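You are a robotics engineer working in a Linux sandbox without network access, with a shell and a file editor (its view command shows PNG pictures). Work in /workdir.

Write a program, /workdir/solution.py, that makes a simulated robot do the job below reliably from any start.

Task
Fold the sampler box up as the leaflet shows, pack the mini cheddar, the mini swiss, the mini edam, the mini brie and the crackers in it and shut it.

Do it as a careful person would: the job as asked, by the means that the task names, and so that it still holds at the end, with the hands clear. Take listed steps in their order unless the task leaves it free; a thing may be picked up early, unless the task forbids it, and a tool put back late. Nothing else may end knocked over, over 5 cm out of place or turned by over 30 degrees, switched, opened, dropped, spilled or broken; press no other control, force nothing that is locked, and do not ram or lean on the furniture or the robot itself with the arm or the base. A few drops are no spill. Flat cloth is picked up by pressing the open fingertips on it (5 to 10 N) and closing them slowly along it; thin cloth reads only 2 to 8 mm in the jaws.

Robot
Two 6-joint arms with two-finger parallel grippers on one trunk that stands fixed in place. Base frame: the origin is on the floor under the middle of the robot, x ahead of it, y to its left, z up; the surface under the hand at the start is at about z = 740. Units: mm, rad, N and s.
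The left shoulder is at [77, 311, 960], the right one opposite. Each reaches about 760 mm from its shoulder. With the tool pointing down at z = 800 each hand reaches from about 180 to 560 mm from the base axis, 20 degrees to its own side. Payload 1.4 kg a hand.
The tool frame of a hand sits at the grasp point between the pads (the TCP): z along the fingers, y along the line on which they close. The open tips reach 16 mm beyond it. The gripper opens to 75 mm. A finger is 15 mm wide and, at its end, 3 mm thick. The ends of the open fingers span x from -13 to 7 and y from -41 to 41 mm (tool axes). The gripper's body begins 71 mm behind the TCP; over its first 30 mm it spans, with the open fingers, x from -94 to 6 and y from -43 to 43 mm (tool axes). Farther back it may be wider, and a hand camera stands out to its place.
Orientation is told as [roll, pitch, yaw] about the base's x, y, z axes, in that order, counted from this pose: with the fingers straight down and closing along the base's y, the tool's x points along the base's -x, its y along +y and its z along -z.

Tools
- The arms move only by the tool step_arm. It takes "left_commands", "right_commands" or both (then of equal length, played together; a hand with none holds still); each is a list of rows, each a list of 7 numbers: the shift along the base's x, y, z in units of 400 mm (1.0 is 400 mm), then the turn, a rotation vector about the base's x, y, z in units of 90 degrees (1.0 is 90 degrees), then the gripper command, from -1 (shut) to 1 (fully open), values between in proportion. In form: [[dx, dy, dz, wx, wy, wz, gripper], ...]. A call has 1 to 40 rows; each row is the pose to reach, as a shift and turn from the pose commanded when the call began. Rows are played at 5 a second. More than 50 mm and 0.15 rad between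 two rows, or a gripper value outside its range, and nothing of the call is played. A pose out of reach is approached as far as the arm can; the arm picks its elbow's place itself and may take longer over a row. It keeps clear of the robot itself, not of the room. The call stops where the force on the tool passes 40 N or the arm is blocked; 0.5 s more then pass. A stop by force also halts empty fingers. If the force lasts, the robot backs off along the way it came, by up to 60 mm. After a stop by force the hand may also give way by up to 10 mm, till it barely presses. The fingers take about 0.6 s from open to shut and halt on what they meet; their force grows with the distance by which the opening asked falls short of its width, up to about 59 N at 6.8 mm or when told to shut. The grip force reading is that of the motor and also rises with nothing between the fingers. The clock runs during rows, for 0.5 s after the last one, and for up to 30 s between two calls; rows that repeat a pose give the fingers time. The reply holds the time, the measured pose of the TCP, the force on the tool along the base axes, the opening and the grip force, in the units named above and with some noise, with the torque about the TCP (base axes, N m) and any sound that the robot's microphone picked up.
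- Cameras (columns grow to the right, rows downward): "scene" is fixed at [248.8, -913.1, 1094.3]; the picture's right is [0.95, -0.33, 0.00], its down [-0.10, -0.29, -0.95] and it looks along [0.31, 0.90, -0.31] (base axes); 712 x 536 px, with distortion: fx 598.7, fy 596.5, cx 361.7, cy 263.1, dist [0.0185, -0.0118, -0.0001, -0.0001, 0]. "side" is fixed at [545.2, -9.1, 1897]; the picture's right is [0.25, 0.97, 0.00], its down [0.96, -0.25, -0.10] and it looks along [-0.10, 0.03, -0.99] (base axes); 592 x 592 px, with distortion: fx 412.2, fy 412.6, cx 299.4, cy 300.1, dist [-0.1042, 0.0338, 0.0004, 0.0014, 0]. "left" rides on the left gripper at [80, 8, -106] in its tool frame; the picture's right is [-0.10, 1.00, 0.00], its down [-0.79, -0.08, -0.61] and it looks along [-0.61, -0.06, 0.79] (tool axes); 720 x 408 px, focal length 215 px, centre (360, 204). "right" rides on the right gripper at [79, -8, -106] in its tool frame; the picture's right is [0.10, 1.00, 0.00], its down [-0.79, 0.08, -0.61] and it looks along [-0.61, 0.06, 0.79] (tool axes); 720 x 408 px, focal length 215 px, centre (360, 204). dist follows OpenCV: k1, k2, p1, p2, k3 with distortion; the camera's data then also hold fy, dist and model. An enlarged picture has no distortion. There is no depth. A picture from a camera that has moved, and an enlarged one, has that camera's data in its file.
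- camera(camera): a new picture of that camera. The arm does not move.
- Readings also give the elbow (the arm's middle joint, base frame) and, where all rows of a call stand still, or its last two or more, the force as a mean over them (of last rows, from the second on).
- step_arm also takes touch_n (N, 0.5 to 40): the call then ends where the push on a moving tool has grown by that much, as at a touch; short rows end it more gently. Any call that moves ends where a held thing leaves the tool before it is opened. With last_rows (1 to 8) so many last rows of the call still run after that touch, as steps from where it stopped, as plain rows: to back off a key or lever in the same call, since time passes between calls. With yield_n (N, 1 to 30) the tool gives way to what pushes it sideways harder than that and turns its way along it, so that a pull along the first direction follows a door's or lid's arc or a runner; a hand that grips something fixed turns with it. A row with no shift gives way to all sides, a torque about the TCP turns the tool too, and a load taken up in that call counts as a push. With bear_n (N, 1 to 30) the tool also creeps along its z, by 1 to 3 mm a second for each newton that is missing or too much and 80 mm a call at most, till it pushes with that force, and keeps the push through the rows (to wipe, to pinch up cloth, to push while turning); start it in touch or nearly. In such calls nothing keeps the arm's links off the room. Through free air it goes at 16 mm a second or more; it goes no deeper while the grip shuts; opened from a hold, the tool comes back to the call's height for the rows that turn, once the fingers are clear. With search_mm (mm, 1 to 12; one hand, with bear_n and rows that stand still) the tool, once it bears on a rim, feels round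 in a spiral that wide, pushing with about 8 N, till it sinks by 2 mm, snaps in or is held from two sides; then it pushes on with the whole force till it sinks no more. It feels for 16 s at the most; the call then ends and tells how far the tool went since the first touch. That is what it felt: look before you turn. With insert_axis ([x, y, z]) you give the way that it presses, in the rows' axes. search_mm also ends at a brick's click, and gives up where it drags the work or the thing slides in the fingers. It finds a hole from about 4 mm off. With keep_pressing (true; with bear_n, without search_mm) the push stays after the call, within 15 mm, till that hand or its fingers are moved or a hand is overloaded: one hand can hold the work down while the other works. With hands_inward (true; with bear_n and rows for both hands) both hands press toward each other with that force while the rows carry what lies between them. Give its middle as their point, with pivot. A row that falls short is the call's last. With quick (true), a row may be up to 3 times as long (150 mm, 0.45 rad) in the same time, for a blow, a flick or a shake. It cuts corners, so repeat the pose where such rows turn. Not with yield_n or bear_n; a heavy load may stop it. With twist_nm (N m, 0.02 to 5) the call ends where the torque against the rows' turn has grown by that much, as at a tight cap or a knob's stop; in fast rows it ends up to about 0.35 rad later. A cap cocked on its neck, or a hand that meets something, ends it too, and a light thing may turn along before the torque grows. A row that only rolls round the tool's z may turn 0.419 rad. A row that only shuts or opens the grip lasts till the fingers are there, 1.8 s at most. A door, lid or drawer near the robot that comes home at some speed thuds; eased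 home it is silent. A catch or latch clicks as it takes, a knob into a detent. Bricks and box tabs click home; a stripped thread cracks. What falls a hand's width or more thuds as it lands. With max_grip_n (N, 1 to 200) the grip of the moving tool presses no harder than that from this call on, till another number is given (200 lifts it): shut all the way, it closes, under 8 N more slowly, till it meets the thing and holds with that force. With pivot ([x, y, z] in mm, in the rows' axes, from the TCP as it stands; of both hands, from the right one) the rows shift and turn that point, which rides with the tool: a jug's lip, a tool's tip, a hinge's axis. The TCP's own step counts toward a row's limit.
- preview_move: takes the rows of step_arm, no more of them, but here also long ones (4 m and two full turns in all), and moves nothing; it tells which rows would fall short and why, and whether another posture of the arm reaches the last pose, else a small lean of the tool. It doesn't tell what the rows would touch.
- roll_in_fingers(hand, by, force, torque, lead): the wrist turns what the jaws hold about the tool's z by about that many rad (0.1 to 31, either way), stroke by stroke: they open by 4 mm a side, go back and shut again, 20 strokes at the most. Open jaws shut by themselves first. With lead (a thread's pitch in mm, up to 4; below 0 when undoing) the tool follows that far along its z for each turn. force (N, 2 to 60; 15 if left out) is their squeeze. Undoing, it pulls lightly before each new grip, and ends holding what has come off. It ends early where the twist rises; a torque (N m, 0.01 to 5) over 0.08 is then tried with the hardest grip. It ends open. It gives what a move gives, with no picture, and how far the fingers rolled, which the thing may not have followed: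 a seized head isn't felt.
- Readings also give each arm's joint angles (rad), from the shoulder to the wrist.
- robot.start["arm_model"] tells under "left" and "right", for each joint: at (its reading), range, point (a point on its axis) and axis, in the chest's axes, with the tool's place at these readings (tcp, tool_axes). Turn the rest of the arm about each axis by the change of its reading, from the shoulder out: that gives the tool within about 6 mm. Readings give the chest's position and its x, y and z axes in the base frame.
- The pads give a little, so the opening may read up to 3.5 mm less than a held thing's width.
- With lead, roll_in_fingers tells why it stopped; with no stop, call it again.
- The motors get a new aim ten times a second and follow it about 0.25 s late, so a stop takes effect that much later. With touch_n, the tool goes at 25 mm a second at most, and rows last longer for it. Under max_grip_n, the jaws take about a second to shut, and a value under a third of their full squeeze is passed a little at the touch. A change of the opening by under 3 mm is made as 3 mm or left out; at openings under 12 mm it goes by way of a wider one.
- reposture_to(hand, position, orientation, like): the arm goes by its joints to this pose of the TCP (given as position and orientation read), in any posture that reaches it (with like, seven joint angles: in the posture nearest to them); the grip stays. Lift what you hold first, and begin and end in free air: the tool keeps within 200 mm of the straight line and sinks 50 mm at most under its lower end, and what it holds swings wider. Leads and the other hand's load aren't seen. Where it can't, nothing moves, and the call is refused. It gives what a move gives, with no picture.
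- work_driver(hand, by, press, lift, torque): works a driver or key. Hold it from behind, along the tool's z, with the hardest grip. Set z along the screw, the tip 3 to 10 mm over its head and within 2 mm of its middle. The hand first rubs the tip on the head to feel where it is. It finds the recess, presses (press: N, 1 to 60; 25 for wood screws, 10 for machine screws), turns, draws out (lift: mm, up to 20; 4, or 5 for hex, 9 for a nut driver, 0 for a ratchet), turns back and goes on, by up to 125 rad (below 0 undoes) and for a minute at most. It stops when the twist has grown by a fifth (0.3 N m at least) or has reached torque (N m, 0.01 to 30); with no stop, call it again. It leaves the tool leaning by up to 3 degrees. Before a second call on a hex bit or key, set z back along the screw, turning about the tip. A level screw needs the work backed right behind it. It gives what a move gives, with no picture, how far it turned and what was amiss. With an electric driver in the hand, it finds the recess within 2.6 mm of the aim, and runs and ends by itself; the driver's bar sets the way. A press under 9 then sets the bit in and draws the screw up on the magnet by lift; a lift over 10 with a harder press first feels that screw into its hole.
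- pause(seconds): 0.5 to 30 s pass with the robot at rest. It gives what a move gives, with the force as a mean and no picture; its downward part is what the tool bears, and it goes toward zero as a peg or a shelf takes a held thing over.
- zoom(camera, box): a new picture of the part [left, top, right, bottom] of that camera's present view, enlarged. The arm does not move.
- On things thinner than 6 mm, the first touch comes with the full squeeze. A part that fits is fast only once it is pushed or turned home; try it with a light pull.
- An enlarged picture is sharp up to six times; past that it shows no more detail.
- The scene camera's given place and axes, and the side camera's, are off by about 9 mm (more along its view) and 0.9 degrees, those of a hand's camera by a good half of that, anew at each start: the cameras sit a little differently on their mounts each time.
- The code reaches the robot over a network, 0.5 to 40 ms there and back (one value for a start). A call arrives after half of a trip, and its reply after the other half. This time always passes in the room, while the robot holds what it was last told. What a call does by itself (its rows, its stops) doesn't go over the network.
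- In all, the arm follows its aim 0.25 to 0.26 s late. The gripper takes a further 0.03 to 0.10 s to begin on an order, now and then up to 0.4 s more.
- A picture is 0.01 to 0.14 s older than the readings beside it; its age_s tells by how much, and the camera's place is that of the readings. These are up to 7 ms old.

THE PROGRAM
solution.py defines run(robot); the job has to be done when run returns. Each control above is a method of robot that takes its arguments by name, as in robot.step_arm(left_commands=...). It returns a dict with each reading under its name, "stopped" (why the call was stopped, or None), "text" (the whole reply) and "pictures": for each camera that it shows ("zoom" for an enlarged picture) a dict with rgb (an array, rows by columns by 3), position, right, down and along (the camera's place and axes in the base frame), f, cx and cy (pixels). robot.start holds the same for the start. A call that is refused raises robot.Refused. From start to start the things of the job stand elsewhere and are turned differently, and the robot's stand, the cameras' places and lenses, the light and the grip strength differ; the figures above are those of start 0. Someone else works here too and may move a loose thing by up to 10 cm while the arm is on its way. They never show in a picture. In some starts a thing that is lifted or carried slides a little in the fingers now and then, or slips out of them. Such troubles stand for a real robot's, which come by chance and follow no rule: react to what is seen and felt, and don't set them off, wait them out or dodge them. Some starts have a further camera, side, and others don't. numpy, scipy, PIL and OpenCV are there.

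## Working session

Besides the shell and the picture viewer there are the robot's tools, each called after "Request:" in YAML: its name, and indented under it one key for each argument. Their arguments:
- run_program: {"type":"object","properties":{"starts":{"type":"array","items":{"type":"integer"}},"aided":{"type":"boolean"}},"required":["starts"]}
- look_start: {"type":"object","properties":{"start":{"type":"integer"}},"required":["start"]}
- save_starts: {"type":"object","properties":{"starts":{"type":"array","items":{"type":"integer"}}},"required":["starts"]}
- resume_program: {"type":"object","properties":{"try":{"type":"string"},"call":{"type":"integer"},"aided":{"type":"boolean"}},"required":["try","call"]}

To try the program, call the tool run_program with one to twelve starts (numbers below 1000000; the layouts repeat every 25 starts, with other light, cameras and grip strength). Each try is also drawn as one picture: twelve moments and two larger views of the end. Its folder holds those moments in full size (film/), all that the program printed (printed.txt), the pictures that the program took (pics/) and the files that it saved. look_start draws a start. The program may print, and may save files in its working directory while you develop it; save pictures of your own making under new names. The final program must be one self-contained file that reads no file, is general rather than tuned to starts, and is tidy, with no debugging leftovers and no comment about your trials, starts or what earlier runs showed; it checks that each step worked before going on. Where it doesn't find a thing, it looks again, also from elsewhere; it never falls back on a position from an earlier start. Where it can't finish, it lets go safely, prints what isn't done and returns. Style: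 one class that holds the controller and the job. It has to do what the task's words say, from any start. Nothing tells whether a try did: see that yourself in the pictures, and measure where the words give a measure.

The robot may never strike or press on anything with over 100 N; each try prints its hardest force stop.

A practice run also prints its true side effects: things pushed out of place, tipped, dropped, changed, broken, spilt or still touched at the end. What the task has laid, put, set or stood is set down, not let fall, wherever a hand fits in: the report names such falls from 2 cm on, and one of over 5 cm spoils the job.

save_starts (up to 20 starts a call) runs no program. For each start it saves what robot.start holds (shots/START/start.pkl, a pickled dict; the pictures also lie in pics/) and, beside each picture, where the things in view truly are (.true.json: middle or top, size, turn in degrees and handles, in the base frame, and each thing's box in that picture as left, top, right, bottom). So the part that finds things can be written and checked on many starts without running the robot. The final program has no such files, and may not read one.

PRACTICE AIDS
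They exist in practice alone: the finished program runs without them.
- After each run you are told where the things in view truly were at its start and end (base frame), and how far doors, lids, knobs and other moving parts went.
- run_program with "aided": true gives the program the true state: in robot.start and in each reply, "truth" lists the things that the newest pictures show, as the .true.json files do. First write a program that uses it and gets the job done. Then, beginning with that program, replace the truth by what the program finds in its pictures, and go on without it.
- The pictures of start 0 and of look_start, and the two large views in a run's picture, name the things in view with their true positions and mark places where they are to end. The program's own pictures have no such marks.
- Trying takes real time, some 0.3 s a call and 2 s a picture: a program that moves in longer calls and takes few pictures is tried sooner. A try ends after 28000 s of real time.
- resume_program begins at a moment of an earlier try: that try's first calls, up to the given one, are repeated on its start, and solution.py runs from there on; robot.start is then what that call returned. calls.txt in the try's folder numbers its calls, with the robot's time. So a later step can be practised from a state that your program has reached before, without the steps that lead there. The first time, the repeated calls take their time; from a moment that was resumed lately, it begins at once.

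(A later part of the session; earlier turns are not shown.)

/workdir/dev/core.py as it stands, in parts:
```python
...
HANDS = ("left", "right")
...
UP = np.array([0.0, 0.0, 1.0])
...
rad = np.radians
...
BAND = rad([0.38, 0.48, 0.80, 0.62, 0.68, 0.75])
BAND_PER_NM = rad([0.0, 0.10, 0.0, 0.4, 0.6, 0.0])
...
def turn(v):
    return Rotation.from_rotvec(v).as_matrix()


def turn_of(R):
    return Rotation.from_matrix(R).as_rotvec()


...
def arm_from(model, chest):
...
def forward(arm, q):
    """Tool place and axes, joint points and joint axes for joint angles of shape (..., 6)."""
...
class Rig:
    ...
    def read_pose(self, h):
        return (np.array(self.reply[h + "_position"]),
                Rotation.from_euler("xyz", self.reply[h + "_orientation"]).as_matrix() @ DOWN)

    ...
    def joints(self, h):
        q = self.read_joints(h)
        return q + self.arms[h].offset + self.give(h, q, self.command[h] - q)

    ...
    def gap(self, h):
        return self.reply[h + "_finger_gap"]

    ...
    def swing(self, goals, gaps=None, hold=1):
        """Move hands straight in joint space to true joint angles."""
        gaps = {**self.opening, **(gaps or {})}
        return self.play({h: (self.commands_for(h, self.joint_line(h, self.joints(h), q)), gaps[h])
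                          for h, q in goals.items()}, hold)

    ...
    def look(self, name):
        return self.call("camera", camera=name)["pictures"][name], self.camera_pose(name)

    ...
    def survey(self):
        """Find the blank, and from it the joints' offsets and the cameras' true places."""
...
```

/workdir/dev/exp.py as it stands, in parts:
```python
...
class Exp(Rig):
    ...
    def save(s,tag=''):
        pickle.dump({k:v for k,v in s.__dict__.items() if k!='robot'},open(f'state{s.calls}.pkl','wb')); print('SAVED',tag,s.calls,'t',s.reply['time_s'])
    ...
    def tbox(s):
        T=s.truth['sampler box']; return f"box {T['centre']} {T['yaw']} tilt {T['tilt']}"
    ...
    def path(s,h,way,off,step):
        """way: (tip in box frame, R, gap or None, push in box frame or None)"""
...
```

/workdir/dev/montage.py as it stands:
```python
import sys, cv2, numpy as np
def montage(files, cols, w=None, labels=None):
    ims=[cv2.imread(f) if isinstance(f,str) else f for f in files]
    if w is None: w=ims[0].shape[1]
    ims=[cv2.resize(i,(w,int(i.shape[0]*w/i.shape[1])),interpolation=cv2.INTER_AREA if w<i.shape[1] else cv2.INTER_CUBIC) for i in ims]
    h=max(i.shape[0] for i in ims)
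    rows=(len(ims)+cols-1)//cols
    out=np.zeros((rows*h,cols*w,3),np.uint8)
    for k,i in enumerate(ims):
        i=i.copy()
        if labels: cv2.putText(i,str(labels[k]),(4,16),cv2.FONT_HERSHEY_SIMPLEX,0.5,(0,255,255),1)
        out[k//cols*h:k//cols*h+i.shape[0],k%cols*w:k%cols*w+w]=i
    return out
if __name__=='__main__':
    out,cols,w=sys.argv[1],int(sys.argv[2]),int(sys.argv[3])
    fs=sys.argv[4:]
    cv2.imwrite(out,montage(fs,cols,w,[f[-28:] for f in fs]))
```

```bash
cd /workdir; cat dev/core.py
```

```text
from types import SimpleNamespace

import cv2
import numpy as np
from scipy.optimize import least_squares
from scipy.spatial.transform import Rotation

HANDS = ("left", "right")
OTHER = {"left": "right", "right": "left"}
TABLE = 740.0
CARD = 3.0
UP = np.array([0.0, 0.0, 1.0])
DOWN = np.diag([-1.0, 1.0, -1.0])
JOINTS = [0, 1, 3, 4, 5, 6]
rad = np.radians

# Joint servos: gain (N m / rad), dead band of friction, its growth with load, flex and play.
GAIN = np.array([80.0, 80.0, 80.0, 10.0, 10.0, 10.0])
BAND = rad([0.38, 0.48, 0.80, 0.62, 0.68, 0.75])
BAND_PER_NM = rad([0.0, 0.10, 0.0, 0.4, 0.6, 0.0])
FLEX_PER_NM = rad([0.06, 0.05, 0.07, 0.6, 0.5, 0.5])
PLAY = rad([0.18, 0.07, 0.03, 0.08, 0.12, 0.11])


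def mirrored(poly, sx, sy=1):
    points = [(sx * x, sy * y) for x, y in poly]
    return points if sx * sy > 0 else points[::-1]


def symmetric(half):
    return half + mirrored(half, -1)


def blank_panels():
    """The flat blank: name -> (parent, point on the crease, crease axis, outline).

    The origin is the middle of the floor; x runs across the blank and y toward the lid."""
    side = [(96.5, -98.2), (149.8, -98.2), (149.8, 98.2), (96.5, 98.2)]
    ear = [(99.7, 98.2), (147.7, 98.2), (147.7, 138.6), (137.5, 158.2), (99.7, 158.2)]
    wing = [(91.8, 161.2), (100.5, 162.8), (109.5, 168.3), (118.8, 178.5), (127.5, 191.5),
            (136.8, 210), (136.8, 322.5), (91.8, 341.2)]
    inner = [(35.3, -212.6), (39, -215.7), (68, -215.7), (71.7, -212.6), (90.5, -212.6), (93.7, -161.3)]
    panels = {
        "base": (None, (0, 0), (0, 0), symmetric([(96.5, -101.6), (96.5, 101.5)])),
        "front": ("base", (0, -101.6), (-1, 0), symmetric([(98, -154.7), (98, -101.6)])),
        "top": ("front", (0, -154.7), (-1, 0), symmetric([(93.7, -161.3), (94, -154.7)])),
        "inner": ("top", (0, -161.3), (-1, 0), symmetric(inner)),
        "back": ("base", (0, 101.5), (1, 0), symmetric([(96.5, 101.5), (96.5, 154.4)])),
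        "lid": ("back", (0, 154.4), (1, 0), symmetric([(92.5, 154.4), (92.5, 347.5)])),
        "flap": ("lid", (0, 347.5), (1, 0), symmetric([(87.3, 347.5), (75.2, 392)])),
    }
    for s, tag in ((1, "+"), (-1, "-")):
        panels["side" + tag] = ("base", (96.5 * s, 0), (0, -s), mirrored(side, s))
        panels["fear" + tag] = ("side" + tag, (0, -98.2), (-1, 0), mirrored(ear, s, -1))
        panels["bear" + tag] = ("side" + tag, (0, 98.2), (1, 0), mirrored(ear, s))
        panels["wing" + tag] = ("lid", (91.8 * s, 0), (0, -s), mirrored(wing, s))
    return {name: SimpleNamespace(parent=parent, point=np.array([*point, 0.0]), axis=np.array([*axis, 0.0]),
                                  outline=np.array(outline, np.float32))
            for name, (parent, point, axis, outline) in panels.items()}


PANELS = blank_panels()
CREASES = list(PANELS)[1:]


def unit(v):
    v = np.asarray(v, float)
    return v / np.maximum(np.linalg.norm(v, axis=-1, keepdims=True), 1e-12)


def turn(v):
    return Rotation.from_rotvec(v).as_matrix()


def turn_of(R):
    return Rotation.from_matrix(R).as_rotvec()


def apply(R, v):
    return (R @ np.asarray(v, float)[..., None])[..., 0]


def nearest_rotation(M):
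    u, _, vt = np.linalg.svd(M)
    return u @ vt


def angle_about(axis, a, b):
    return np.arctan2(np.sum(axis * np.cross(a, b), -1),
                      np.sum(a * b, -1) - np.sum(a * axis, -1) * np.sum(b * axis, -1))


def axes_from(z, x):
    z = unit(z)
    x = unit(x - z * np.sum(x * z, -1, keepdims=True))
    return np.stack([x, np.cross(z, x), z], -1)


def arm_from(model, chest):
    points = np.array(model["point"])[JOINTS] + chest
    axes = unit(np.array(model["axis"])[JOINTS])
    tcp, tool = np.array(model["tcp"]) + chest, nearest_rotation(np.array(model["tool_axes"]).T)
    wrist = points[4] + axes[4] * ((points[5] - points[4]) @ axes[4])
    return SimpleNamespace(at=np.array(model["at"])[JOINTS], range=np.array(model["range"])[JOINTS], points=points,
                           axes=axes, tcp=tcp, tool=tool, wrist=wrist, offset=np.zeros(6), band=np.ones(6))


def forward(arm, q):
    """Tool place and axes, joint points and joint axes for joint angles of shape (..., 6)."""
    q = np.asarray(q, float)
    R, t = np.broadcast_to(np.eye(3), q.shape[:-1] + (3, 3)), np.zeros(q.shape[:-1] + (3,))
    steps = turn(((q - arm.at)[..., None] * arm.axes).reshape(-1, 3)).reshape(q.shape + (3, 3))
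    points, axes = [], []
    for i in range(6):
        points.append(R @ arm.points[i] + t)
        axes.append(R @ arm.axes[i])
        R = R @ steps[..., i, :, :]
        t = points[-1] - R @ arm.points[i]
    return R @ arm.tcp + t, R @ arm.tool, np.stack(points, -2), np.stack(axes, -2)


def inverse(arm, p, R):
    """Elbow-up joint angles for poses (n, 3), (n, 3, 3), and how far (rad) each stays inside the limits."""
    normal, foot = arm.axes[1], arm.points[0]
    radial = np.cross(normal, UP)
    wrist = p + R @ (arm.tool.T @ (arm.wrist - arm.tcp))
    swing = angle_about(UP, radial, wrist - foot)
    back = turn(-swing[:, None] * UP)
    wrist, rest = apply(back, wrist - foot) + foot, back @ R @ arm.tool.T
    tilt_axis = unit(np.cross(normal, rest @ arm.axes[5])) * np.sign(np.cross(normal, arm.axes[5]) @ arm.axes[4])
    pitch = angle_about(normal, arm.axes[4], tilt_axis)
    rest = turn(-pitch[:, None] * normal) @ rest
    tilt = angle_about(arm.axes[4], arm.axes[5], rest @ arm.axes[5])
    rest = turn(-tilt[:, None] * arm.axes[4]) @ rest
    roll = angle_about(arm.axes[5], arm.tool[:, 0], rest @ arm.tool[:, 0])

    def flat(v):
        return v @ radial - 1j * v[..., 2]

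    upper, fore = flat(arm.points[2] - arm.points[1]), flat(arm.points[3] - arm.points[2])
    goal = flat(wrist - arm.points[1]) - flat(arm.wrist - arm.points[3]) * np.exp(1j * pitch)
    cosine = (abs(goal) ** 2 - abs(upper) ** 2 - abs(fore) ** 2) / (2 * abs(upper) * abs(fore))
    bend = np.arccos(np.clip(cosine, -1, 1))
    elbow = bend - np.angle(fore / upper)
    shoulder = np.angle(goal / (upper + fore * np.exp(1j * elbow)))
    change = np.stack([swing * arm.axes[0][2], shoulder, elbow, pitch - shoulder - elbow, tilt, roll], -1)
    middle = arm.range.mean(1)
    q = (arm.at + change - middle + np.pi) % (2 * np.pi) - np.pi + middle
    room = np.minimum(q - arm.range[:, 0], arm.range[:, 1] - q).min(-1)
    return q, np.minimum(room, np.where(cosine < 1, bend - 0.2, 0.8 - cosine))


def gravity_torque(arm, q):
    p, R, points, axes = forward(arm, q)
    masses = ((1, (points[..., 1, :] + points[..., 2, :]) / 2, 1.47),
              (2, (points[..., 2, :] + points[..., 3, :]) / 2, 0.98),
              (3, (points[..., 3, :] + points[..., 4, :]) / 2, 0.47),
              (4, points[..., 5, :], 0.40), (5, p + R @ np.array([-35.0, 0, -90]), 0.70))
    lever = np.cross(UP, axes)
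    return sum(-9.81e-3 * kg * np.sum(lever * (centre[..., None, :] - points), -1) * (np.arange(6) <= link)
               for link, centre, kg in masses)


def camera_of(picture):
    return nearest_rotation(np.array([picture[k] for k in ("right", "down", "along")]).T), np.array(picture["position"])


def project(picture, pose, points):
    d = (points - pose[1]) @ pose[0]
    x, y = d[..., 0] / np.maximum(d[..., 2], 1.0), d[..., 1] / np.maximum(d[..., 2], 1.0)
    if "dist" in picture:
        k1, k2, p1, p2, k3 = picture["dist"]
        r = np.minimum(x * x + y * y, 1.5)
        gain = 1 + r * (k1 + r * (k2 + r * k3))
        x, y = x * gain + 2 * p1 * x * y + p2 * (r + 2 * x * x), y * gain + p1 * (r + 2 * y * y) + 2 * p2 * x * y
    return np.stack([picture["cx"] + picture["f"] * x, picture["cy"] + picture.get("fy", picture["f"]) * y], -1)


def in_view(picture, pose, points, border=3):
    uv = project(picture, pose, points)
    height, width = picture["rgb"].shape[:2]
    return (((points - pose[1]) @ pose[0][:, 2] > 30) & (uv > border).all(-1)
            & (uv[..., 0] < width - border) & (uv[..., 1] < height - border))


def sample(image, uv):
    uv = uv.astype(np.float32) - np.float32(0.5)
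    return cv2.remap(image, uv[..., 0], uv[..., 1], cv2.INTER_LINEAR, borderMode=cv2.BORDER_REPLICATE)


def colour_masks(picture):
    """Pixels that have the colour of card, and pixels that have the colour of the table."""
    smooth = cv2.GaussianBlur(picture["rgb"].astype(np.float32), (0, 0), 1.0)
    red, green, blue = np.moveaxis(smooth, 2, 0)
    total = red + green + blue + 10
    card = ((red - green) / total > 0.03) & ((green - blue) / total > 0.015) & (total > 110) & (blue / total > 0.17)
    return card.astype(np.float32), ((green - red) / total > 0.05).astype(np.float32) * (green > blue)


def box_frame(place):
    return turn(UP * place[2]), np.array([place[0], place[1], TABLE])


def flat_outline(step=5.0):
    points, directions = [], []
    for panel in PANELS.values():
        for a, b in zip(panel.outline, np.roll(panel.outline, -1, 0)):
            along, count = unit(b - a), int(np.linalg.norm(b - a) // step)
            for i in range(count):
                p = a + (b - a) * (i + 0.5) / count
                outside = (float(p[0] + 6 * along[1]), float(p[1] - 6 * along[0]))
                if all(cv2.pointPolygonTest(q.outline, outside, False) < 0 for q in PANELS.values()):
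                    points.append([*p, CARD])
                    directions.append([*along, 0])
    return np.array(points), np.array(directions)


FLAT_POINTS, FLAT_DIRECTIONS = flat_outline()


def locate_blank(views, near=None, cell=5.0):
    """Coarse place (x, y, yaw) of the flat blank from (picture, pose) pairs, with the share that matches."""
    xs, ys = np.arange(-150, 1100, cell), np.arange(-800, 800, cell)
    ground = np.stack(np.broadcast_arrays(xs[:, None], ys[None], TABLE + CARD), -1)
    votes = np.zeros(ground.shape[:2], np.float32)
    for picture, pose in views:
        card, table = colour_masks(picture)
        votes += sample(card - table, project(picture, pose, ground)) * in_view(picture, pose, ground)
    votes = np.clip(votes, -1, 1)
    half, best = int(430 / cell), (-np.inf, None)
    padded = cv2.copyMakeBorder(votes, half, half, half, half, cv2.BORDER_CONSTANT, value=0)
    for yaw in rad(np.arange(0, 360, 2.0)) if near is None else near[2] + rad(np.arange(-12, 13, 2.0)):
        shape = np.zeros((2 * half + 1,) * 2, np.uint8)
        for panel in PANELS.values():
            corners = (panel.outline @ turn(UP * yaw)[:2, :2].T / cell + half)[:, ::-1]
            cv2.fillPoly(shape, [np.round(corners * 16).astype(np.int32)], 1, shift=4)
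        kernel = 2.0 * shape - cv2.dilate(shape, np.ones((13, 13), np.uint8))
        score = cv2.matchTemplate(padded, kernel.astype(np.float32), cv2.TM_CCORR) / np.abs(kernel).sum()
        i, j = np.unravel_index(score.argmax(), score.shape)
        best = max(best, (score[i, j], (xs[i], ys[j], yaw)), key=lambda b: b[0])
    return np.array(best[1]), best[0]


def fit_camera_to_blank(picture, pose, place, reach=45):
    """Camera pose from the flat blank's outline, with its information matrix; None if too little of it shows."""
    frame, origin = box_frame(place)
    points, directions = origin + FLAT_POINTS @ frame.T, FLAT_DIRECTIONS @ frame.T
    red = picture["rgb"][..., 0].astype(np.float32)
    card, table = colour_masks(picture)
    card = cv2.GaussianBlur(card, (0, 0), 1.0)
    R, t = pose
    for span in [s for s in (45, 35, 25, 16, 10, 6, 3, 2, 2) if s <= reach]:
        uv = project(picture, (R, t), points)
        normal = unit(project(picture, (R, t), points + directions / 2) - uv)[:, ::-1] * [-1, 1]
        step = 0.5 if span > 4 else 0.25
        offsets, k = np.arange(-span - 2, span + 2.01, step), int(0.75 / step)
        lines = uv[:, None] + normal[:, None] * offsets[:, None]
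        profile = sample(card * 120 if span > 4 else red, lines)
        drop = np.pad(profile[:, :-2 * k] - profile[:, 2 * k:], ((0, 0), (k, k)))
        score = drop * sample(table, lines + 6 * normal[:, None]) * (sample(card, lines - 3 * normal[:, None]) > 0.5)
        found, strength = peaks(score * np.exp(-0.5 * (offsets / span) ** 2), drop, offsets)
        good = (strength > 8) & in_view(picture, (R, t), points)
        if good.sum() < 40:
            return None
        targets, sigma = (uv + normal * found[:, None])[good], max(0.3, span / 5)

        def misfit(x):
            seen = project(picture, (turn(x[3:]) @ R, t + x[:3]), points[good])
            return np.sum((seen - targets) * normal[good], 1)

        for _ in range(4):
            r, J = linearise(misfit, [0.1] * 3 + [1e-4] * 3)
            weight = 1 / (sigma ** 2 + r ** 2)
            information = J.T @ (J * weight[:, None])
            x = -np.linalg.solve(information + np.diag([1 / 25] * 3 + [1e3] * 3), J.T @ (weight * r))
            R, t = turn(x[3:]) @ R, t + x[:3]
    return SimpleNamespace(R=R, t=t, information=information, count=good.sum()) if np.median(abs(r)) < 0.5 else None


def peaks(score, value, offsets):
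    """For each row, the offset with the best score, refined on value, and that score."""
    rows, j = np.arange(len(score)), np.clip(score.argmax(1), 1, len(offsets) - 2)
    before, here, after = value[rows, j - 1], value[rows, j], value[rows, j + 1]
    shift = 0.5 * (before - after) / np.minimum(before - 2 * here + after, -1e-6)
    return offsets[j] + (offsets[1] - offsets[0]) * np.clip(shift, -1, 1), score[rows, j]


def linearise(function, steps):
    value = function(np.zeros(len(steps)))
    return value, np.array([(function(e * h) - value) / h for e, h in zip(np.eye(len(steps)), steps)]).T


class Rig:
    def __init__(self, robot):
        self.robot = robot
        self.reply = robot.start
        chest = np.array(robot.start["chest position"])
        self.arms = {h: arm_from(robot.start["arm_model"][h], chest) for h in HANDS}
        self.command = {h: self.read_joints(h) for h in HANDS}
        self.opening = {h: robot.start[h + "_finger_gap"] for h in HANDS}
        self.mounts, self.fixed = {}, {}
        for name, picture in robot.start["pictures"].items():
            R, t = camera_of(picture)
            if name in HANDS:
                p, tool = self.read_pose(name)
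                self.mounts[name] = (tool.T @ R, tool.T @ (t - p))
            else:
                self.fixed[name] = (R, t)
        self.place = None
        self.angles = dict.fromkeys(CREASES, 0.0)

    # ---- readings

    def read_pose(self, h):
        return (np.array(self.reply[h + "_position"]),
                Rotation.from_euler("xyz", self.reply[h + "_orientation"]).as_matrix() @ DOWN)

    def read_joints(self, h):
        """Joint angles that give the read tool pose in the arm model."""
        arm, (p, R) = self.arms[h], self.read_pose(h)
        q = np.array(self.reply[h + "_joint angles"])[JOINTS]
        for _ in range(2):
            here, axes_here, points, axes = forward(arm, q)
            J = np.vstack([np.cross(axes, here - points).T, 200 * axes.T])
            q = q + np.linalg.solve(J.T @ J + 400 * np.eye(6), J.T @ np.r_[p - here, 200 * turn_of(R @ axes_here.T)])
        return q

    def give(self, h, q, lag):
        """What flex and play add to the read joint angles when the command leads them by lag."""
        return FLEX_PER_NM * gravity_torque(self.arms[h], q) - PLAY * np.tanh(2 * lag / BAND)

    def joints(self, h):
        q = self.read_joints(h)
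        return q + self.arms[h].offset + self.give(h, q, self.command[h] - q)

    def pose(self, h):
        return forward(self.arms[h], self.joints(h))[:2]

    def gap(self, h):
        return self.reply[h + "_finger_gap"]

    def force(self, h):
        return np.array(self.reply.get(h + "_mean force", self.reply[h + "_contact_force"]))

    # ---- motion

    def call(self, name, **arguments):
        reply = getattr(self.robot, name)(**arguments)
        if "left_position" in reply:
            self.reply = reply
        return reply

    def commands_for(self, h, path, pushes=None):
        """Joint commands that lead the true joints along path against friction, pushing with pushes (N)."""
        arm = self.arms[h]
        torque = gravity_torque(arm, path)
        bands = (BAND + BAND_PER_NM * np.abs(torque)) * arm.band
        extra = np.zeros_like(path)
        if pushes is not None:
            p, R, points, axes = forward(arm, path)
            levers = np.cross(axes, (p + 16 * R[:, :, 2])[:, None] - points)
            extra = np.sum(levers * pushes[:, None], -1) / 1000 / GAIN
        here = self.joints(h)
        lead = np.clip((self.command[h] - self.read_joints(h)) / bands[0], -1, 1)
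        commands = []
        for q, weight, band, push in zip(path, torque, bands, extra):
            moving = np.abs(q - here) > rad(0.08)
            lead = np.where(moving, np.sign(q - here), 0.7 * lead)
            here = np.where(moving, q, here)
            commands.append(q - arm.offset - FLEX_PER_NM * weight + lead * (band + PLAY) + push)
        return np.clip(commands, arm.range[:, 0] + 0.01, arm.range[:, 1] - 0.01)

    def play(self, plans, hold=0, **options):
        """Play {hand: (joint commands, openings)} in step; rows that are too long are split."""
        count = max(len(q) for q, _ in plans.values())
        table = {}
        for h, (q, gaps) in plans.items():
            rows = np.vstack([np.r_[self.command[h], self.opening[h]], np.c_[q, np.broadcast_to(gaps, len(q))]])
            table[h] = rows[np.minimum(np.arange(count + 1), len(q))]
        parts = np.ones(count)
        for h, rows in table.items():
            p, R = forward(self.arms[h], rows[:, :6])[:2]
            turns = np.linalg.norm(turn_of(R[1:] @ R[:-1].transpose(0, 2, 1)), axis=1)
            parts = np.maximum(parts, np.ceil(np.maximum(np.linalg.norm(np.diff(p, axis=0), axis=1) / 45, turns / 0.14)))
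        times = np.concatenate([i + np.arange(1, n + 1) / n for i, n in enumerate(parts)] + [np.full(hold, count)])
        for first in range(0, len(times), 40):
            arguments = {}
            for h, rows in table.items():
                chunk = np.array([np.interp(times[first:first + 40], np.arange(count + 1), c) for c in rows.T]).T
                (p0, R0), (p, R) = (forward(self.arms[h], q)[:2] for q in (self.command[h], chunk[:, :6]))
                arguments[h + "_commands"] = np.c_[(p - p0) / 400, turn_of(R @ R0.T) / (np.pi / 2),
                                                   np.clip(chunk[:, 6] / 37.5 - 1, -1, 1)].tolist()
                self.command[h], self.opening[h] = chunk[-1, :6], chunk[-1, 6]
            stopped = self.call("step_arm", **arguments, **options)["stopped"]
            if stopped:
                print("stopped:", stopped)
                for h in plans:
                    self.command[h] = self.read_joints(h)
                return False
        return True

    def joint_line(self, h, start, goal, step=32.0):
        p, R = forward(self.arms[h], np.linspace(start, goal, 9))[:2]
        span = max(np.linalg.norm(np.diff(p, axis=0), axis=1).max() / step,
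                   np.linalg.norm(turn_of(R[1:] @ R[:-1].transpose(0, 2, 1)), axis=1).max() / 0.125)
        return np.linspace(start, goal, int(8 * span) + 2)[1:]

    def swing(self, goals, gaps=None, hold=1):
        """Move hands straight in joint space to true joint angles."""
        gaps = {**self.opening, **(gaps or {})}
        return self.play({h: (self.commands_for(h, self.joint_line(h, self.joints(h), q)), gaps[h])
                          for h, q in goals.items()}, hold)

    def solve(self, h, p, R):
        q, room = inverse(self.arms[h], np.array([p], float), np.array([R]))
        return q[0] if room[0] > 0 else None

    # ---- pictures

    def camera_pose(self, name):
        if name not in HANDS:
            return self.fixed[name]
        (p, tool), (R, t) = self.pose(name), self.mounts[name]
        return tool @ R, p + tool @ t

    def look(self, name):
        return self.call("camera", camera=name)["pictures"][name], self.camera_pose(name)

    def look_close(self, name, points, margin=12):
        """An enlarged picture that frames the points."""
        whole, pose = self.robot.start["pictures"][name], self.camera_pose(name)
        size = np.array(whole["rgb"].shape[1::-1], float)
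        uv = project(whole, pose, np.asarray(points))
        low, high = np.clip(uv.min(0) - margin, 0, size), np.clip(uv.max(0) + margin, 0, size)
        half = size * np.clip(((high - low) / size).max(), 1 / 6, 1) / 2
        centre = np.clip((low + high) / 2, half, size - half)
        box = [int(v) for v in np.r_[centre - half, centre + half]]
        return self.call("zoom", camera=name, box=box)["pictures"]["zoom"], pose

    # ---- calibration

    def park(self, h):
        foot = self.arms[h].points[0]
        outward = unit([1.0, 0.8 * np.sign(foot[1]), 0.0])
        return self.solve(h, np.r_[(foot + 270 * outward)[:2], TABLE + 250], axes_from(-UP, -outward))

    def survey_postures(self, h, count=6):
        """Varied postures from which the hand's camera sees much of the blank."""
        rng, n = np.random.default_rng(0), 3000
        frame, origin = box_frame(self.place)
        outline = origin + FLAT_POINTS[::6] @ frame.T
        side = np.sign(self.arms[h].points[0][1])
        p = np.c_[rng.uniform(260, 500, n), side * rng.uniform(-40, 260, n), TABLE + rng.uniform(70, 170, n)]
        R = turn(np.c_[rng.uniform(-0.5, 0.5, (n, 2)), np.zeros(n)]) @ turn(rng.uniform(-3, 3, (n, 1)) * UP) @ DOWN
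        q, room = inverse(self.arms[h], p, R)
        mount, eye = self.mounts[h]
        local = (outline - (p + R @ eye)[:, None]) @ (R @ mount)
        x, y = local[..., 0] / local[..., 2], local[..., 1] / local[..., 2]
        seen = ((local[..., 2] > 0) & (abs(x) < 1.55) & (y > -0.85) & (y < np.where(abs(x) < 0.8, -0.05, 0.85))).mean(1)
        options = q[(room > 0.15) & ((p + R @ eye)[:, 2] > TABLE + 130) & (seen > 0.45)]
        chosen = [options.mean(0)]
        for _ in range(count):
            apart = np.linalg.norm((options[:, None] - np.array(chosen)) * [1.5, 1, 1, 1.3, 1.5, 0.6], axis=2).min(1)
            chosen.append(options[apart.argmax()])
        return sorted(chosen[1:], key=lambda q: q[5])

    def survey(self):
        """Find the blank, and from it the joints' offsets and the cameras' true places."""
        self.swing({h: self.park(h) for h in HANDS}, dict.fromkeys(HANDS, 75.0))
        self.place, match = locate_blank([self.look(name) for name in self.fixed])
        sightings = []
        for h in HANDS:
            for q in self.survey_postures(h):
                self.swing({h: q}, hold=2)
                fit = self.sight_blank(*self.look(h))
                if fit:
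                    read = self.read_joints(h)
                    sightings.append((h, read + self.give(h, read, self.command[h] - read), fit))
            self.swing({h: self.park(h)})
        rms = self.calibrate_arms(sightings)
        frame, origin = box_frame(self.place)
        for name in self.fixed:
            fit = self.sight_blank(*self.look_close(name, origin + FLAT_POINTS @ frame.T, margin=30))
            if fit:
                self.fixed[name] = (fit.R, fit.t)
        return match, len(sightings), rms

    def sight_blank(self, picture, pose):
        """Where the camera must be for the flat blank to lie at its supposed place."""
        seen, _ = locate_blank([(picture, pose)], near=self.place)
        fit = fit_camera_to_blank(picture, pose, seen, reach=25)
        if fit:
            (frame, origin), (seen_frame, seen_origin) = box_frame(self.place), box_frame(seen)
            spin = frame @ seen_frame.T
            both = np.kron(np.eye(2), spin)
            fit.R, fit.t = spin @ fit.R, spin @ (fit.t - seen_origin) + origin
            fit.information = both @ fit.information @ both.T
        return fit

    def calibrate_arms(self, sightings):
        frame, origin = box_frame(self.place)
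        scatter = np.diag([0.4 ** 2] * 3 + [rad(0.15) ** 2] * 3)
        roots = [np.linalg.cholesky(np.linalg.inv(scatter + 4 * np.linalg.inv(fit.information))).T
                 for _, _, fit in sightings]
        spread = np.r_[40, 40, rad(4), np.tile(np.r_[rad([0.6, 1.3, 1.0, 2, 1.5, 2.5]), 3, 3, 3, rad([0.35] * 3)], 2)]

        def unpack(x, h):
            own = x[3 + 12 * HANDS.index(h):][:12]
            return own[:6], (turn(own[9:]) @ self.mounts[h][0], self.mounts[h][1] + own[6:9])

        def misfit(scaled):
            x, out = scaled * spread, [scaled]
            spin = turn(UP * x[2])
            for (h, q, fit), root in zip(sightings, roots):
                offset, (R, t) = unpack(x, h)
                p, tool = forward(self.arms[h], q + offset)[:2]
                seen = spin @ (fit.t - origin) + origin + np.r_[x[:2], 0]
                out.append(root @ np.r_[p + tool @ t - seen, turn_of(tool @ R @ (spin @ fit.R).T)])
            return np.concatenate(out)

        result = least_squares(misfit, np.zeros(len(spread)), loss="soft_l1", f_scale=2.0)
        x = result.x * spread
        self.place = self.place + x[:3]
        for h in HANDS:
            self.arms[h].offset, self.mounts[h] = unpack(x, h)
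        return np.sqrt(np.mean(result.fun[len(spread):] ** 2))
```

```bash
cd /workdir; cat dev/exp.py; cat dev/errmodel2.py
```

```text
from core import *
import pickle,os,time
np.set_printoptions(precision=1,suppress=True,linewidth=200)
TRUE={'front wall':'front','wall top':'top','inner wall':'inner','back wall':'back','lid':'lid','lid flap':'flap',
 'right side':'side+','left side':'side-','right front ear':'fear+','left front ear':'fear-','right back ear':'bear+','left back ear':'bear-','right lid wing':'wing+','left lid wing':'wing-'}
class Exp(Rig):
    def __init__(s,robot,state=None):
        s.truth={}; s.calls=0
        if state:
            s.__dict__.update(pickle.load(open(state,'rb'))); s.robot=robot
            st=robot.start; robot.start=s.start0
            if 'left_position' in st: s.reply=st
        else:
            super().__init__(robot); s.start0=robot.start
        s.note(robot.start if not state else st)
    def note(s,r):
        for t in r.get('truth') or []: s.truth[t['name'].replace('sampler box ','')]=t
    def call(s,name,**a):
        r=super().call(name,**a); s.note(r); s.calls+=1; return r
    def save(s,tag=''):
        pickle.dump({k:v for k,v in s.__dict__.items() if k!='robot'},open(f'state{s.calls}.pkl','wb')); print('SAVED',tag,s.calls,'t',s.reply['time_s'])
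    def tang(s): return ' '.join(f"{TRUE[n]}={t['now']:.0f}" for n,t in s.truth.items() if 'now' in t and abs(t['now'])>.6)
    def tbox(s):
        T=s.truth['sampler box']; return f"box {T['centre']} {T['yaw']} tilt {T['tilt']}"
    def use_truth(s):
        T=s.truth['sampler box']; s.place=np.array([*T['centre'][:2],rad(T['yaw'])])
    def P(s,*p): F,o=box_frame(s.place); return o+F@np.array(p,float)
    def D(s,*d): return box_frame(s.place)[0]@np.array(d,float)
    def inb(s,p): F,o=box_frame(s.place); return F.T@(p-o)
    def orient(s,h,tip,z,x,both=True):
        R=axes_from(s.D(*z),s.D(*x)); opts=np.array([R,R@np.diag([-1.,-1,1])][:1+both])
        q,room=inverse(s.arms[h],s.P(*tip)-16*opts[:,:,2],opts); k=room.argmax()
        print('orient',h,k,'room',np.degrees(room),np.degrees(q[k])); return opts[k],1-2*k
    def tip(s,h,off=(-1,0,16)):
        p,R=s.pose(h); return s.inb(p+R@np.array(off,float))
    def path(s,h,way,off,step):
        """way: (tip in box frame, R, gap or None, push in box frame or None)"""
        p,R=s.pose(h); g=s.opening[h]; f=np.zeros(3); out=[]
        o=lambda g_: np.array(off(g_) if callable(off) else off,float)
        t=p+R@o(g)
        for w in way:
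            w=list(w)+[None]*(4-len(w)); t1=s.P(*w[0]); R1=R if w[1] is None else w[1]; g1=g if w[2] is None else w[2]; f1=np.zeros(3) if w[3] is None else s.D(*w[3])
            dv=turn_of(R1@R.T); n=int(max(1,np.ceil(np.linalg.norm(t1-t)/step),np.ceil(np.linalg.norm(dv)/.1)))
            for k in np.arange(1,n+1)/n:
                Rk=turn(dv*k)@R; gk=g+(g1-g)*k; out.append((t+(t1-t)*k-Rk@o(gk),Rk,gk,f+(f1-f)*k))
            t,R,g,f=t1,R1,g1,f1
        P,R,G,F=map(np.array,zip(*out)); q,room=inverse(s.arms[h],P,R)
        if room.min()<0: print('UNREACHABLE',h,room.min(),np.degrees(q[room.argmin()]))
        return s.commands_for(h,q,F),G
    def glide(s,h,way,off=(-1,0,16),step=12,hold=1,**kw):
        return s.play({h:s.path(h,way,off,step)},hold,**kw)
    def over(s,h,tip,R,gap=None,off=(-1,0,16),z=110):
        t=s.tip(h)
        if t[2]<z-15: s.glide(h,[((t[0],t[1],z),)],step=25,hold=0)
        o=np.array(off(gap) if callable(off) else off,float)
        s.swing({h:s.solve(h,s.P(tip[0],tip[1],max(z,tip[2]))-R@o,R)},{h:s.opening[h] if gap is None else gap},hold=0)
        s.glide(h,[(tip,R)],off,step=20)
    def snap(s,cam,c,r):
        return s.look_close(cam,[s.P(*(np.array(c)+d)) for d in r*np.vstack([np.eye(3),-np.eye(3)])*[1,1,.6]],0)
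    def rep(s,tag,h,off=(-1,0,16)):
        print(tag,'tip',s.tip(h,off(s.gap(h)) if callable(off) else off),'F',box_frame(s.place)[0].T@s.force(h),s.tang(),s.tbox())
from exp import *
from lib import Box
np.set_printoptions(precision=2,suppress=True,linewidth=220)
for s in (11,4,7):
  D=pickle.load(open(f'/workdir/runs/007_start{s}/data.pkl','rb')); F=pickle.load(open(f'hf{s}.pkl','rb'))
  r=Rig(SimpleNamespace(start=D['start']))
  for h in HANDS:
    Q=[];L=[];Rs=[];ts=[]
    for hh,i,R0,t0,R,t,n,med,Inf in F:
        if hh==h: r.reply=D['log'][i]; q=r.read_joints(h); Q.append(q); L.append(D['log'][i]['cmd'][h]-q); Rs.append(R); ts.append(t)
    Q,L,Rs,ts=map(np.array,(Q,L,Rs,ts)); A=r.arms[h]; G=gravity_torque(A,Q); Rm,tm=r.mounts[h]
    def res(x):
        q=Q+rad(x[:6])+r.give(h,Q,L)+rad(x[18:24])*G+rad(x[24:30])*(Q-Q.mean(0))
        p,R,pts,ax=forward(A,q); p=p+unit(pts[:,2]-pts[:,1])*x[30]+unit(pts[:,3]-pts[:,2])*x[31]+unit(pts[:,4]-pts[:,3])*x[32]
        B=turn(rad(np.r_[x[15:17],0])); p=(p-A.points[0])@B.T+A.points[0]+x[12:15]; R=B@R
        Rc=R@turn(rad(x[9:12]))@Rm; tc=p+R@(tm+x[6:9]); v=Rm.T@(np.array([0,0,16])-tm)
        return np.c_[tc+Rc@v-ts-Rs@v,np.degrees(turn_of(Rc@Rs.transpose(0,2,1)))*3]
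    sig=np.r_[[3]*6,[3]*3,[.5]*3,[5]*3,.5,.5,1,[.3]*6,[1]*6,2,2,2]
    for name,idx in (('off',[]),('xy',[12,13]),('base',range(12,17)),('base+flex',range(12,24)),('base+scale',[*range(12,17),*range(24,30)]),('base+len',[*range(12,17),30,31,32])):
        m=np.zeros(33); m[:12]=1; m[list(idx)]=1
        o=least_squares(lambda x:np.r_[res(x*m).ravel()/.4,x/sig],np.zeros(33)); e=res(o.x*m)
        print(s,h[0],name.ljust(10),'chi %4.0f'%(2*o.cost),e[:,:3].std(0),o.x[list(idx)])
```

View /workdir/start0/pics/000_scene.png

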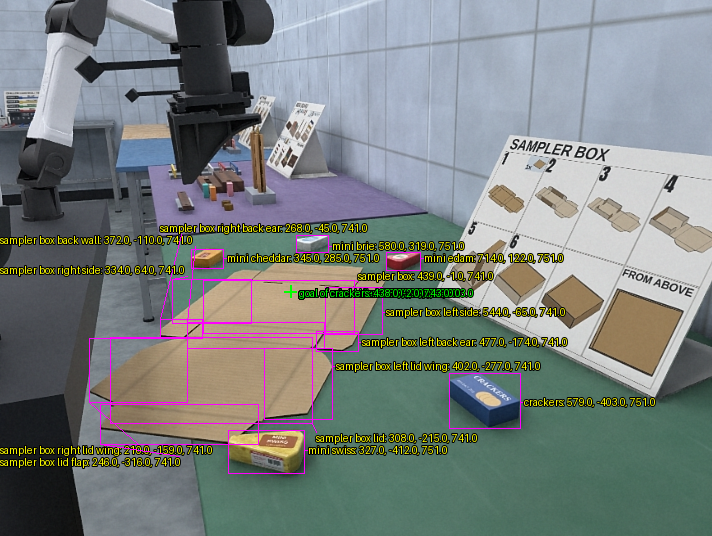

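View /workdir/start0/pics/000_side.png

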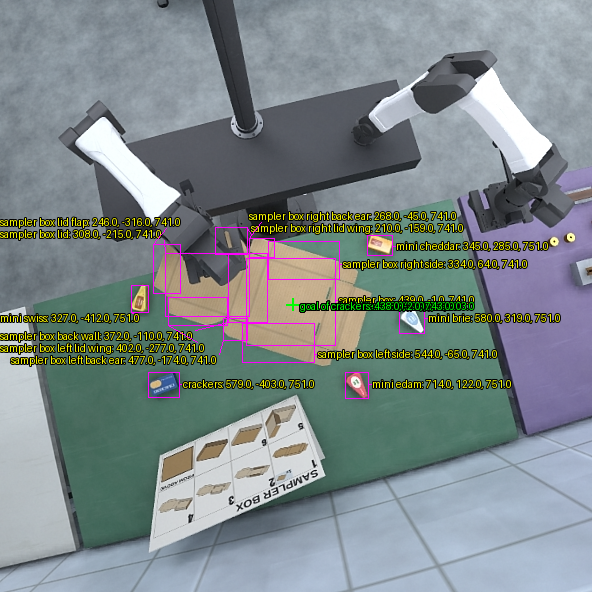

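```bash
cd /workdir; ls runs/010_start11 runs/010_start11/pics | head -80; cat runs/010_start11/printed.txt | head -50; python3 -c "
import json
d=json.load(open('shots/11/pics/000_side.true.json'))
for t in (d if isinstance(d,list) else d.get('things',d)): print(str(t)[:420])
" | head -30
```

```text
runs/010_start11:
calls.txt
film
film.png
pics
printed.txt
solution.py
state31.pkl
state36.pkl

runs/010_start11/pics:
000_left.json
000_left.png
000_right.json
000_right.png
000_scene.json
000_scene.png
000_side.json
000_side.png
002_scene.json
002_scene.png
003_side.json
003_side.png
006_left.json
006_left.png
008_left.json
008_left.png
011_left.json
011_left.png
013_left.json
013_left.png
016_left.json
016_left.png
018_left.json
018_left.png
023_right.json
023_right.png
025_right.json
025_right.png
028_right.json
028_right.png
030_right.json
030_right.png
033_right.json
033_right.png
035_right.json
035_right.png
038_zoom.json
038_zoom.png
039_zoom.json
039_zoom.png
049_zoom.json
049_zoom.png
052_zoom.json
052_zoom.png
055_zoom.json
055_zoom.png
058_zoom.json
058_zoom.png
061_zoom.json
061_zoom.png
064_zoom.json
064_zoom.png
067_zoom.json
067_zoom.png
070_zoom.json
070_zoom.png
(np.float64(0.9296819946606678), 12, np.float64(1.1562488653933654))
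[416.   16.2] 194.22804167228574 box [418.0, 6.0, 741.0] -168.0 tilt 0
[-1.7 -0.2  0.1  2.   0.9  2.4] [  82.3    4.  -104.8]
[ 2.1 -0.6 -0.5 -1.8  1.2 -0.6] [  71.8   -7.  -105.7]
SAVED survey 31 t 59.5
orient right 0 room [ 31.  -30.5] [ 31.   64.5  56.2  54.3  74.  -26.3]
hold tip [-28.  51.   9.] F [-0.1 -0.5  1.2]  box [418.0, 6.0, 741.0] -168.0 tilt 0
hold tip [-27.6  49.6   2.6] F [ 2.6  0.7 14.9]  box [418.0, 6.0, 741.0] -168.0 tilt 0
orient left 0 room [ 55.3 -48.4] [ 65.5  42.4 102.1  32.7 104.9 -10.6]
above tip [ 80.1 -77.6  32.1] F [ 0.4 -0.2  0.4]  box [418.0, 6.0, 741.0] -168.0 tilt 0
SAVED above 36 t 74.5
((157, -20, 0), (0, 0, -1)) tip [ 75.6 -67.4  21.9] F [-0.6 -1.   1.1]  box [418.0, 6.0, 741.0] -168.0 tilt 0
((150, -20, 0.3), (-1, 0, 0)) tip [ 65.8 -68.9  18.5] F [-0.5  0.9  0.6]  box [418.0, 6.0, 741.0] -168.0 tilt 0
((150, -20, 0.3), (-4, 0, 0)) tip [ 54.  -73.6  10.7] F [-2.3  2.8  0. ]  box [418.0, 6.0, 741.0] -168.0 tilt 0
((150, -20, 3), (-4, 0, 0)) tip [ 58.7 -73.   12.9] F [-1.   1.3 -1.5]  box [418.0, 6.0, 741.0] -168.0 tilt 0
((149.5, -20, 7), (-4, 0, 0)) tip [ 53.9 -74.3  17.4] F [-0.9  1.9 -0.3]  box [418.0, 6.0, 741.0] -168.0 tilt 0
((148, -20, 14), (-3, 0, 0)) tip [ 61.  -74.1  22.2] F [-1.7  2.4 -0.2]  box [418.0, 6.0, 741.0] -168.0 tilt 0
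((142, -20, 28), (-2, 0, -1)) tip [ 54.7 -73.7  40.5] F [-1.2  0.8 -0.6]  box [418.0, 6.0, 741.0] -168.0 tilt 0
((130, -20, 40), (-2, 0, -1)) tip [ 44.1 -73.6  48.6] F [-0.9  3.2 -0.5]  box [418.0, 6.0, 741.0] -168.0 tilt 0
{'name': 'sampler box', 'centre': [418.0, 6.0, 741.0], 'size': [193.0, 203.0, 3.0], 'yaw': -168.0, 'tilt': 0, 'foot_top_z': [740.0, 743.0], 'box': [182, 305, 315, 431]}
{'name': 'mini cheddar', 'centre': [612.0, 175.0, 751.0], 'size': [66.0, 40.0, 22.0], 'yaw': -37.0, 'tilt': 0, 'foot_top_z': [740.0, 762.0], 'box': [236, 240, 269, 264]}
{'name': 'sampler box inside', 'top': [418.0, 4.0, 743.0], 'size': [166.0, 166.0], 'yaw': -168.0}
{'name': 'mini swiss', 'centre': [495.0, -439.0, 751.0], 'size': [75.0, 48.0, 22.0], 'yaw': -144.0, 'tilt': 0, 'foot_top_z': [740.0, 762.0], 'box': [434, 460, 459, 501]}
{'name': 'mini edam', 'centre': [639.0, 376.0, 751.0], 'size': [75.0, 48.0, 22.0], 'yaw': 49.0, 'tilt': 0, 'foot_top_z': [740.0, 762.0], 'box': [185, 177, 205, 209]}
{'name': 'mini brie', 'centre': [384.0, 341.0, 751.0], 'size': [75.0, 50.0, 22.0], 'yaw': 163.0, 'tilt': 0, 'foot_top_z': [740.0, 762.0], 'box': [105, 275, 131, 293]}
{'name': 'crackers', 'centre': [702.0, -331.0, 751.0], 'size': [75.0, 42.0, 22.0], 'yaw': 104.0, 'tilt': 0, 'foot_top_z': [740.0, 762.0], 'box': [443, 349, 486, 386]}
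{'name': 'sampler box right front ear', 'centre': [270.0, 104.0, 741.0], 'handles': [[270.0, 127.0, 741.0]], 'moves': 'turns', 'axis': [0.98, 0.21, 0.0], 'pivot': [276.0, 75.0, 741.0], 'now': -0.0, 'shut_open': [90.0, 0.0], 'box': [148, 371, 183, 404]}
{'name': 'sampler box wall top', 'centre': [384.0, 160.0, 741.0], 'moves': 'turns', 'axis': [0.98, 0.21, 0.0], 'pivot': [385.0, 156.0, 741.0], 'now': -0.0, 'shut_open': [90.0, 0.0], 'box': [159, 294, 209, 369]}
{'name': 'sampler box front wall', 'centre': [390.0, 131.0, 741.0], 'moves': 'turns', 'axis': [0.98, 0.21, 0.0], 'pivot': [396.0, 105.0, 741.0], 'now': -0.0, 'shut_open': [90.0, 0.0], 'box': [160, 294, 231, 382]}
{'name': 'sampler box inner wall', 'centre': [378.0, 189.0, 741.0], 'handles': [[374.0, 206.0, 741.0]], 'moves': 'turns', 'axis': [0.98, 0.21, 0.0], 'pivot': [383.0, 163.0, 741.0], 'now': 0.0, 'shut_open': [90.0, 0.0], 'box': [139, 294, 207, 368]}
{'name': 'sampler box right side', 'centre': [298.0, -21.0, 741.0], 'moves': 'turns', 'axis': [-0.21, 0.98, 0.0], 'pivot': [324.0, -15.0, 741.0], 'now': 0.0, 'shut_open': [90.0, 0.0], 'box': [169, 383, 268, 453]}
{'name': 'sampler box left front ear', 'centre': [511.0, 157.0, 741.0], 'handles': [[496.0, 176.0, 741.0]], 'moves': 'turns', 'axis': [0.98, 0.21, 0.0], 'pivot': [518.0, 128.0, 741.0], 'now': -0.0, 'shut_open': [90.0, 0.0], 'box': [209, 279, 244, 305]}
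{'name': 'sampler box left side', 'centre': [538.0, 32.0, 741.0], 'moves': 'turns', 'axis': [0.21, -0.98, 0.0], 'pivot': [512.0, 26.0, 741.0], 'now': 0.0, 'shut_open': [90.0, 0.0], 'box': [233, 286, 326, 348]}
{'name': 'sampler box right lid wing', 'centre': [362.0, -268.0, 741.0], 'handles': [[349.0, -283.0, 741.0]], 'moves': 'turns', 'axis': [-0.21, 0.98, 0.0], 'pivot': [382.0, -260.0, 741.0], 'now': 0.0, 'shut_open': [90.0, 0.0], 'box': [295, 442, 379, 503]}
{'name': 'sampler box right back ear', 'centre': [325.0, -145.0, 741.0], 'handles': [[334.0, -167.0, 741.0]], 'moves': 'turns', 'axis': [-0.98, -0.21, 0.0], 'pivot': [318.0, -117.0, 741.0], 'now': 0.0, 'shut_open': [90.0, 0.0], 'box': [255, 431, 294, 462]}
```

```bash
cd /workdir; python3 - <<'E'
import re
s=open('dev/core.py').read()
s=s.replace("axes=axes, tcp=tcp, tool=tool, wrist=wrist, offset=np.zeros(6), band=np.ones(6))",
"axes=axes, tcp=tcp, tool=tool, wrist=wrist, offset=np.zeros(6), stand=(np.eye(3), np.zeros(3)))")
s=s.replace("R, t = np.broadcast_to(np.eye(3), q.shape[:-1] + (3, 3)), np.zeros(q.shape[:-1] + (3,))",
"R, t = np.broadcast_to(arm.stand[0], q.shape[:-1] + (3, 3)), np.broadcast_to(arm.stand[1], q.shape[:-1] + (3,))")
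s=s.replace("""    normal, foot = arm.axes[1], arm.points[0]
    radial""","""    p, R = (p - arm.stand[1]) @ arm.stand[0], arm.stand[0].T @ R
    normal, foot = arm.axes[1], arm.points[0]
    radial""")
s=s.replace("""        self.arms = {h: arm_from(robot.start["arm_model"][h], chest) for h in HANDS}
""","""        self.nominal, self.arms = ({h: arm_from(robot.start["arm_model"][h], chest) for h in HANDS} for _ in range(2))
""")
s=s.replace("arm, (p, R) = self.arms[h], self.read_pose(h)","arm, (p, R) = self.nominal[h], self.read_pose(h)")
s=s.replace("bands = (BAND + BAND_PER_NM * np.abs(torque)) * arm.band","bands = BAND + BAND_PER_NM * np.abs(torque)")
s=s.replace("(p0, R0), (p, R) = (forward(self.arms[h], q)[:2]","(p0, R0), (p, R) = (forward(self.nominal[h], q)[:2]")
a=s.index("        spread = np.r_[40, 40"); 
s=s[:a]+'''        spread = np.r_[40, 40, rad(4), np.tile(np.r_[rad([0.7, 1.3, 1.0, 2, 1.5, 2.5]), 3, 3, 3, rad([0.35] * 3),
                                                     7, 3, 3, rad([0.2, 0.4])], 2)]

        def unpack(x, h):
            own, foot = x[3 + 17 * HANDS.index(h):][:17], self.arms[h].points[0]
            lean = turn([own[15], own[16] + STAND_LEAN, 0.0])
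            self.arms[h].offset, self.arms[h].stand = own[:6], (lean, foot + own[12:15] - lean @ foot)
            return turn(own[9:12]) @ self.mounts[h][0], self.mounts[h][1] + own[6:9]

        def misfit(scaled):
            x, out = scaled * spread, [scaled]
            spin, mounts = turn(UP * x[2]), {h: unpack(x, h) for h in HANDS}
            for (h, q, fit), root in zip(sightings, roots):
                p, tool = forward(self.arms[h], q + self.arms[h].offset)[:2]
                seen = spin @ (fit.t - origin) + origin + np.r_[x[:2], 0]
                out.append(root @ np.r_[p + tool @ mounts[h][1] - seen, turn_of(tool @ mounts[h][0] @ (spin @ fit.R).T)])
            return np.concatenate(out)

        result = least_squares(misfit, np.zeros(len(spread)), loss="soft_l1", f_scale=2.0)
        x = result.x * spread
        self.place = self.place + x[:3]
        self.mounts = {h: unpack(x, h) for h in HANDS}
        return np.sqrt(np.mean(result.fun[len(spread):] ** 2))
'''
s=s.replace("PLAY = rad([0.18, 0.07, 0.03, 0.08, 0.12, 0.11])\n","PLAY = rad([0.18, 0.07, 0.03, 0.08, 0.12, 0.11])\nSTAND_LEAN = rad(-0.8)\n")
open('dev/core.py','w').write(s)
E
cat > solution.py <<'E'
import sys
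sys.path.insert(0,'/workdir/dev')
from exp import *
def run(robot):
    c=Exp(robot)
    print(c.survey()); print(c.place[:2],np.degrees(c.place[2]),c.tbox())
    for h in HANDS: print(np.degrees(c.arms[h].offset),c.mounts[h][1],c.arms[h].stand[1])
    c.save('survey')
    for g in (75,40,10):
        c.swing({h:c.joints(h) for h in HANDS},dict.fromkeys(HANDS,g),hold=4)
        print(c.gap('left'),c.gap('right'))
        for h in HANDS: c.look(h)
    c.save('tips')
E
cat dev/tips.py
```

```text
from lib import *
from model import *
from montage import montage
import pickle
D=pickle.load(open('/workdir/runs/009_start9/data.pkl','rb')); ims=[]
for h,gap,(p,R),c in D['hp']:
    if c['f']<300: 
        print(h,gap,R.T@(c['position']-p),np.round(R.T@camR(c),3).T.ravel().tolist(),c['f']); continue
    im=c['rgb'][...,::-1].copy()
    for sg in (1,-1):
        for pt,col in (((0,0,0),(0,0,255)),((0,0,16),(0,255,255)),((5,0,16),(255,0,0)),((-5,0,16),(255,0,255))):
            u=project(c,p+R@(np.array(pt)+[0,sg*gap/2,0])); cv2.circle(im,(int(u[0]),int(u[1])),2,col,-1)
    ims.append(im)
cv2.imwrite('m.png',montage(ims,3,640))
```

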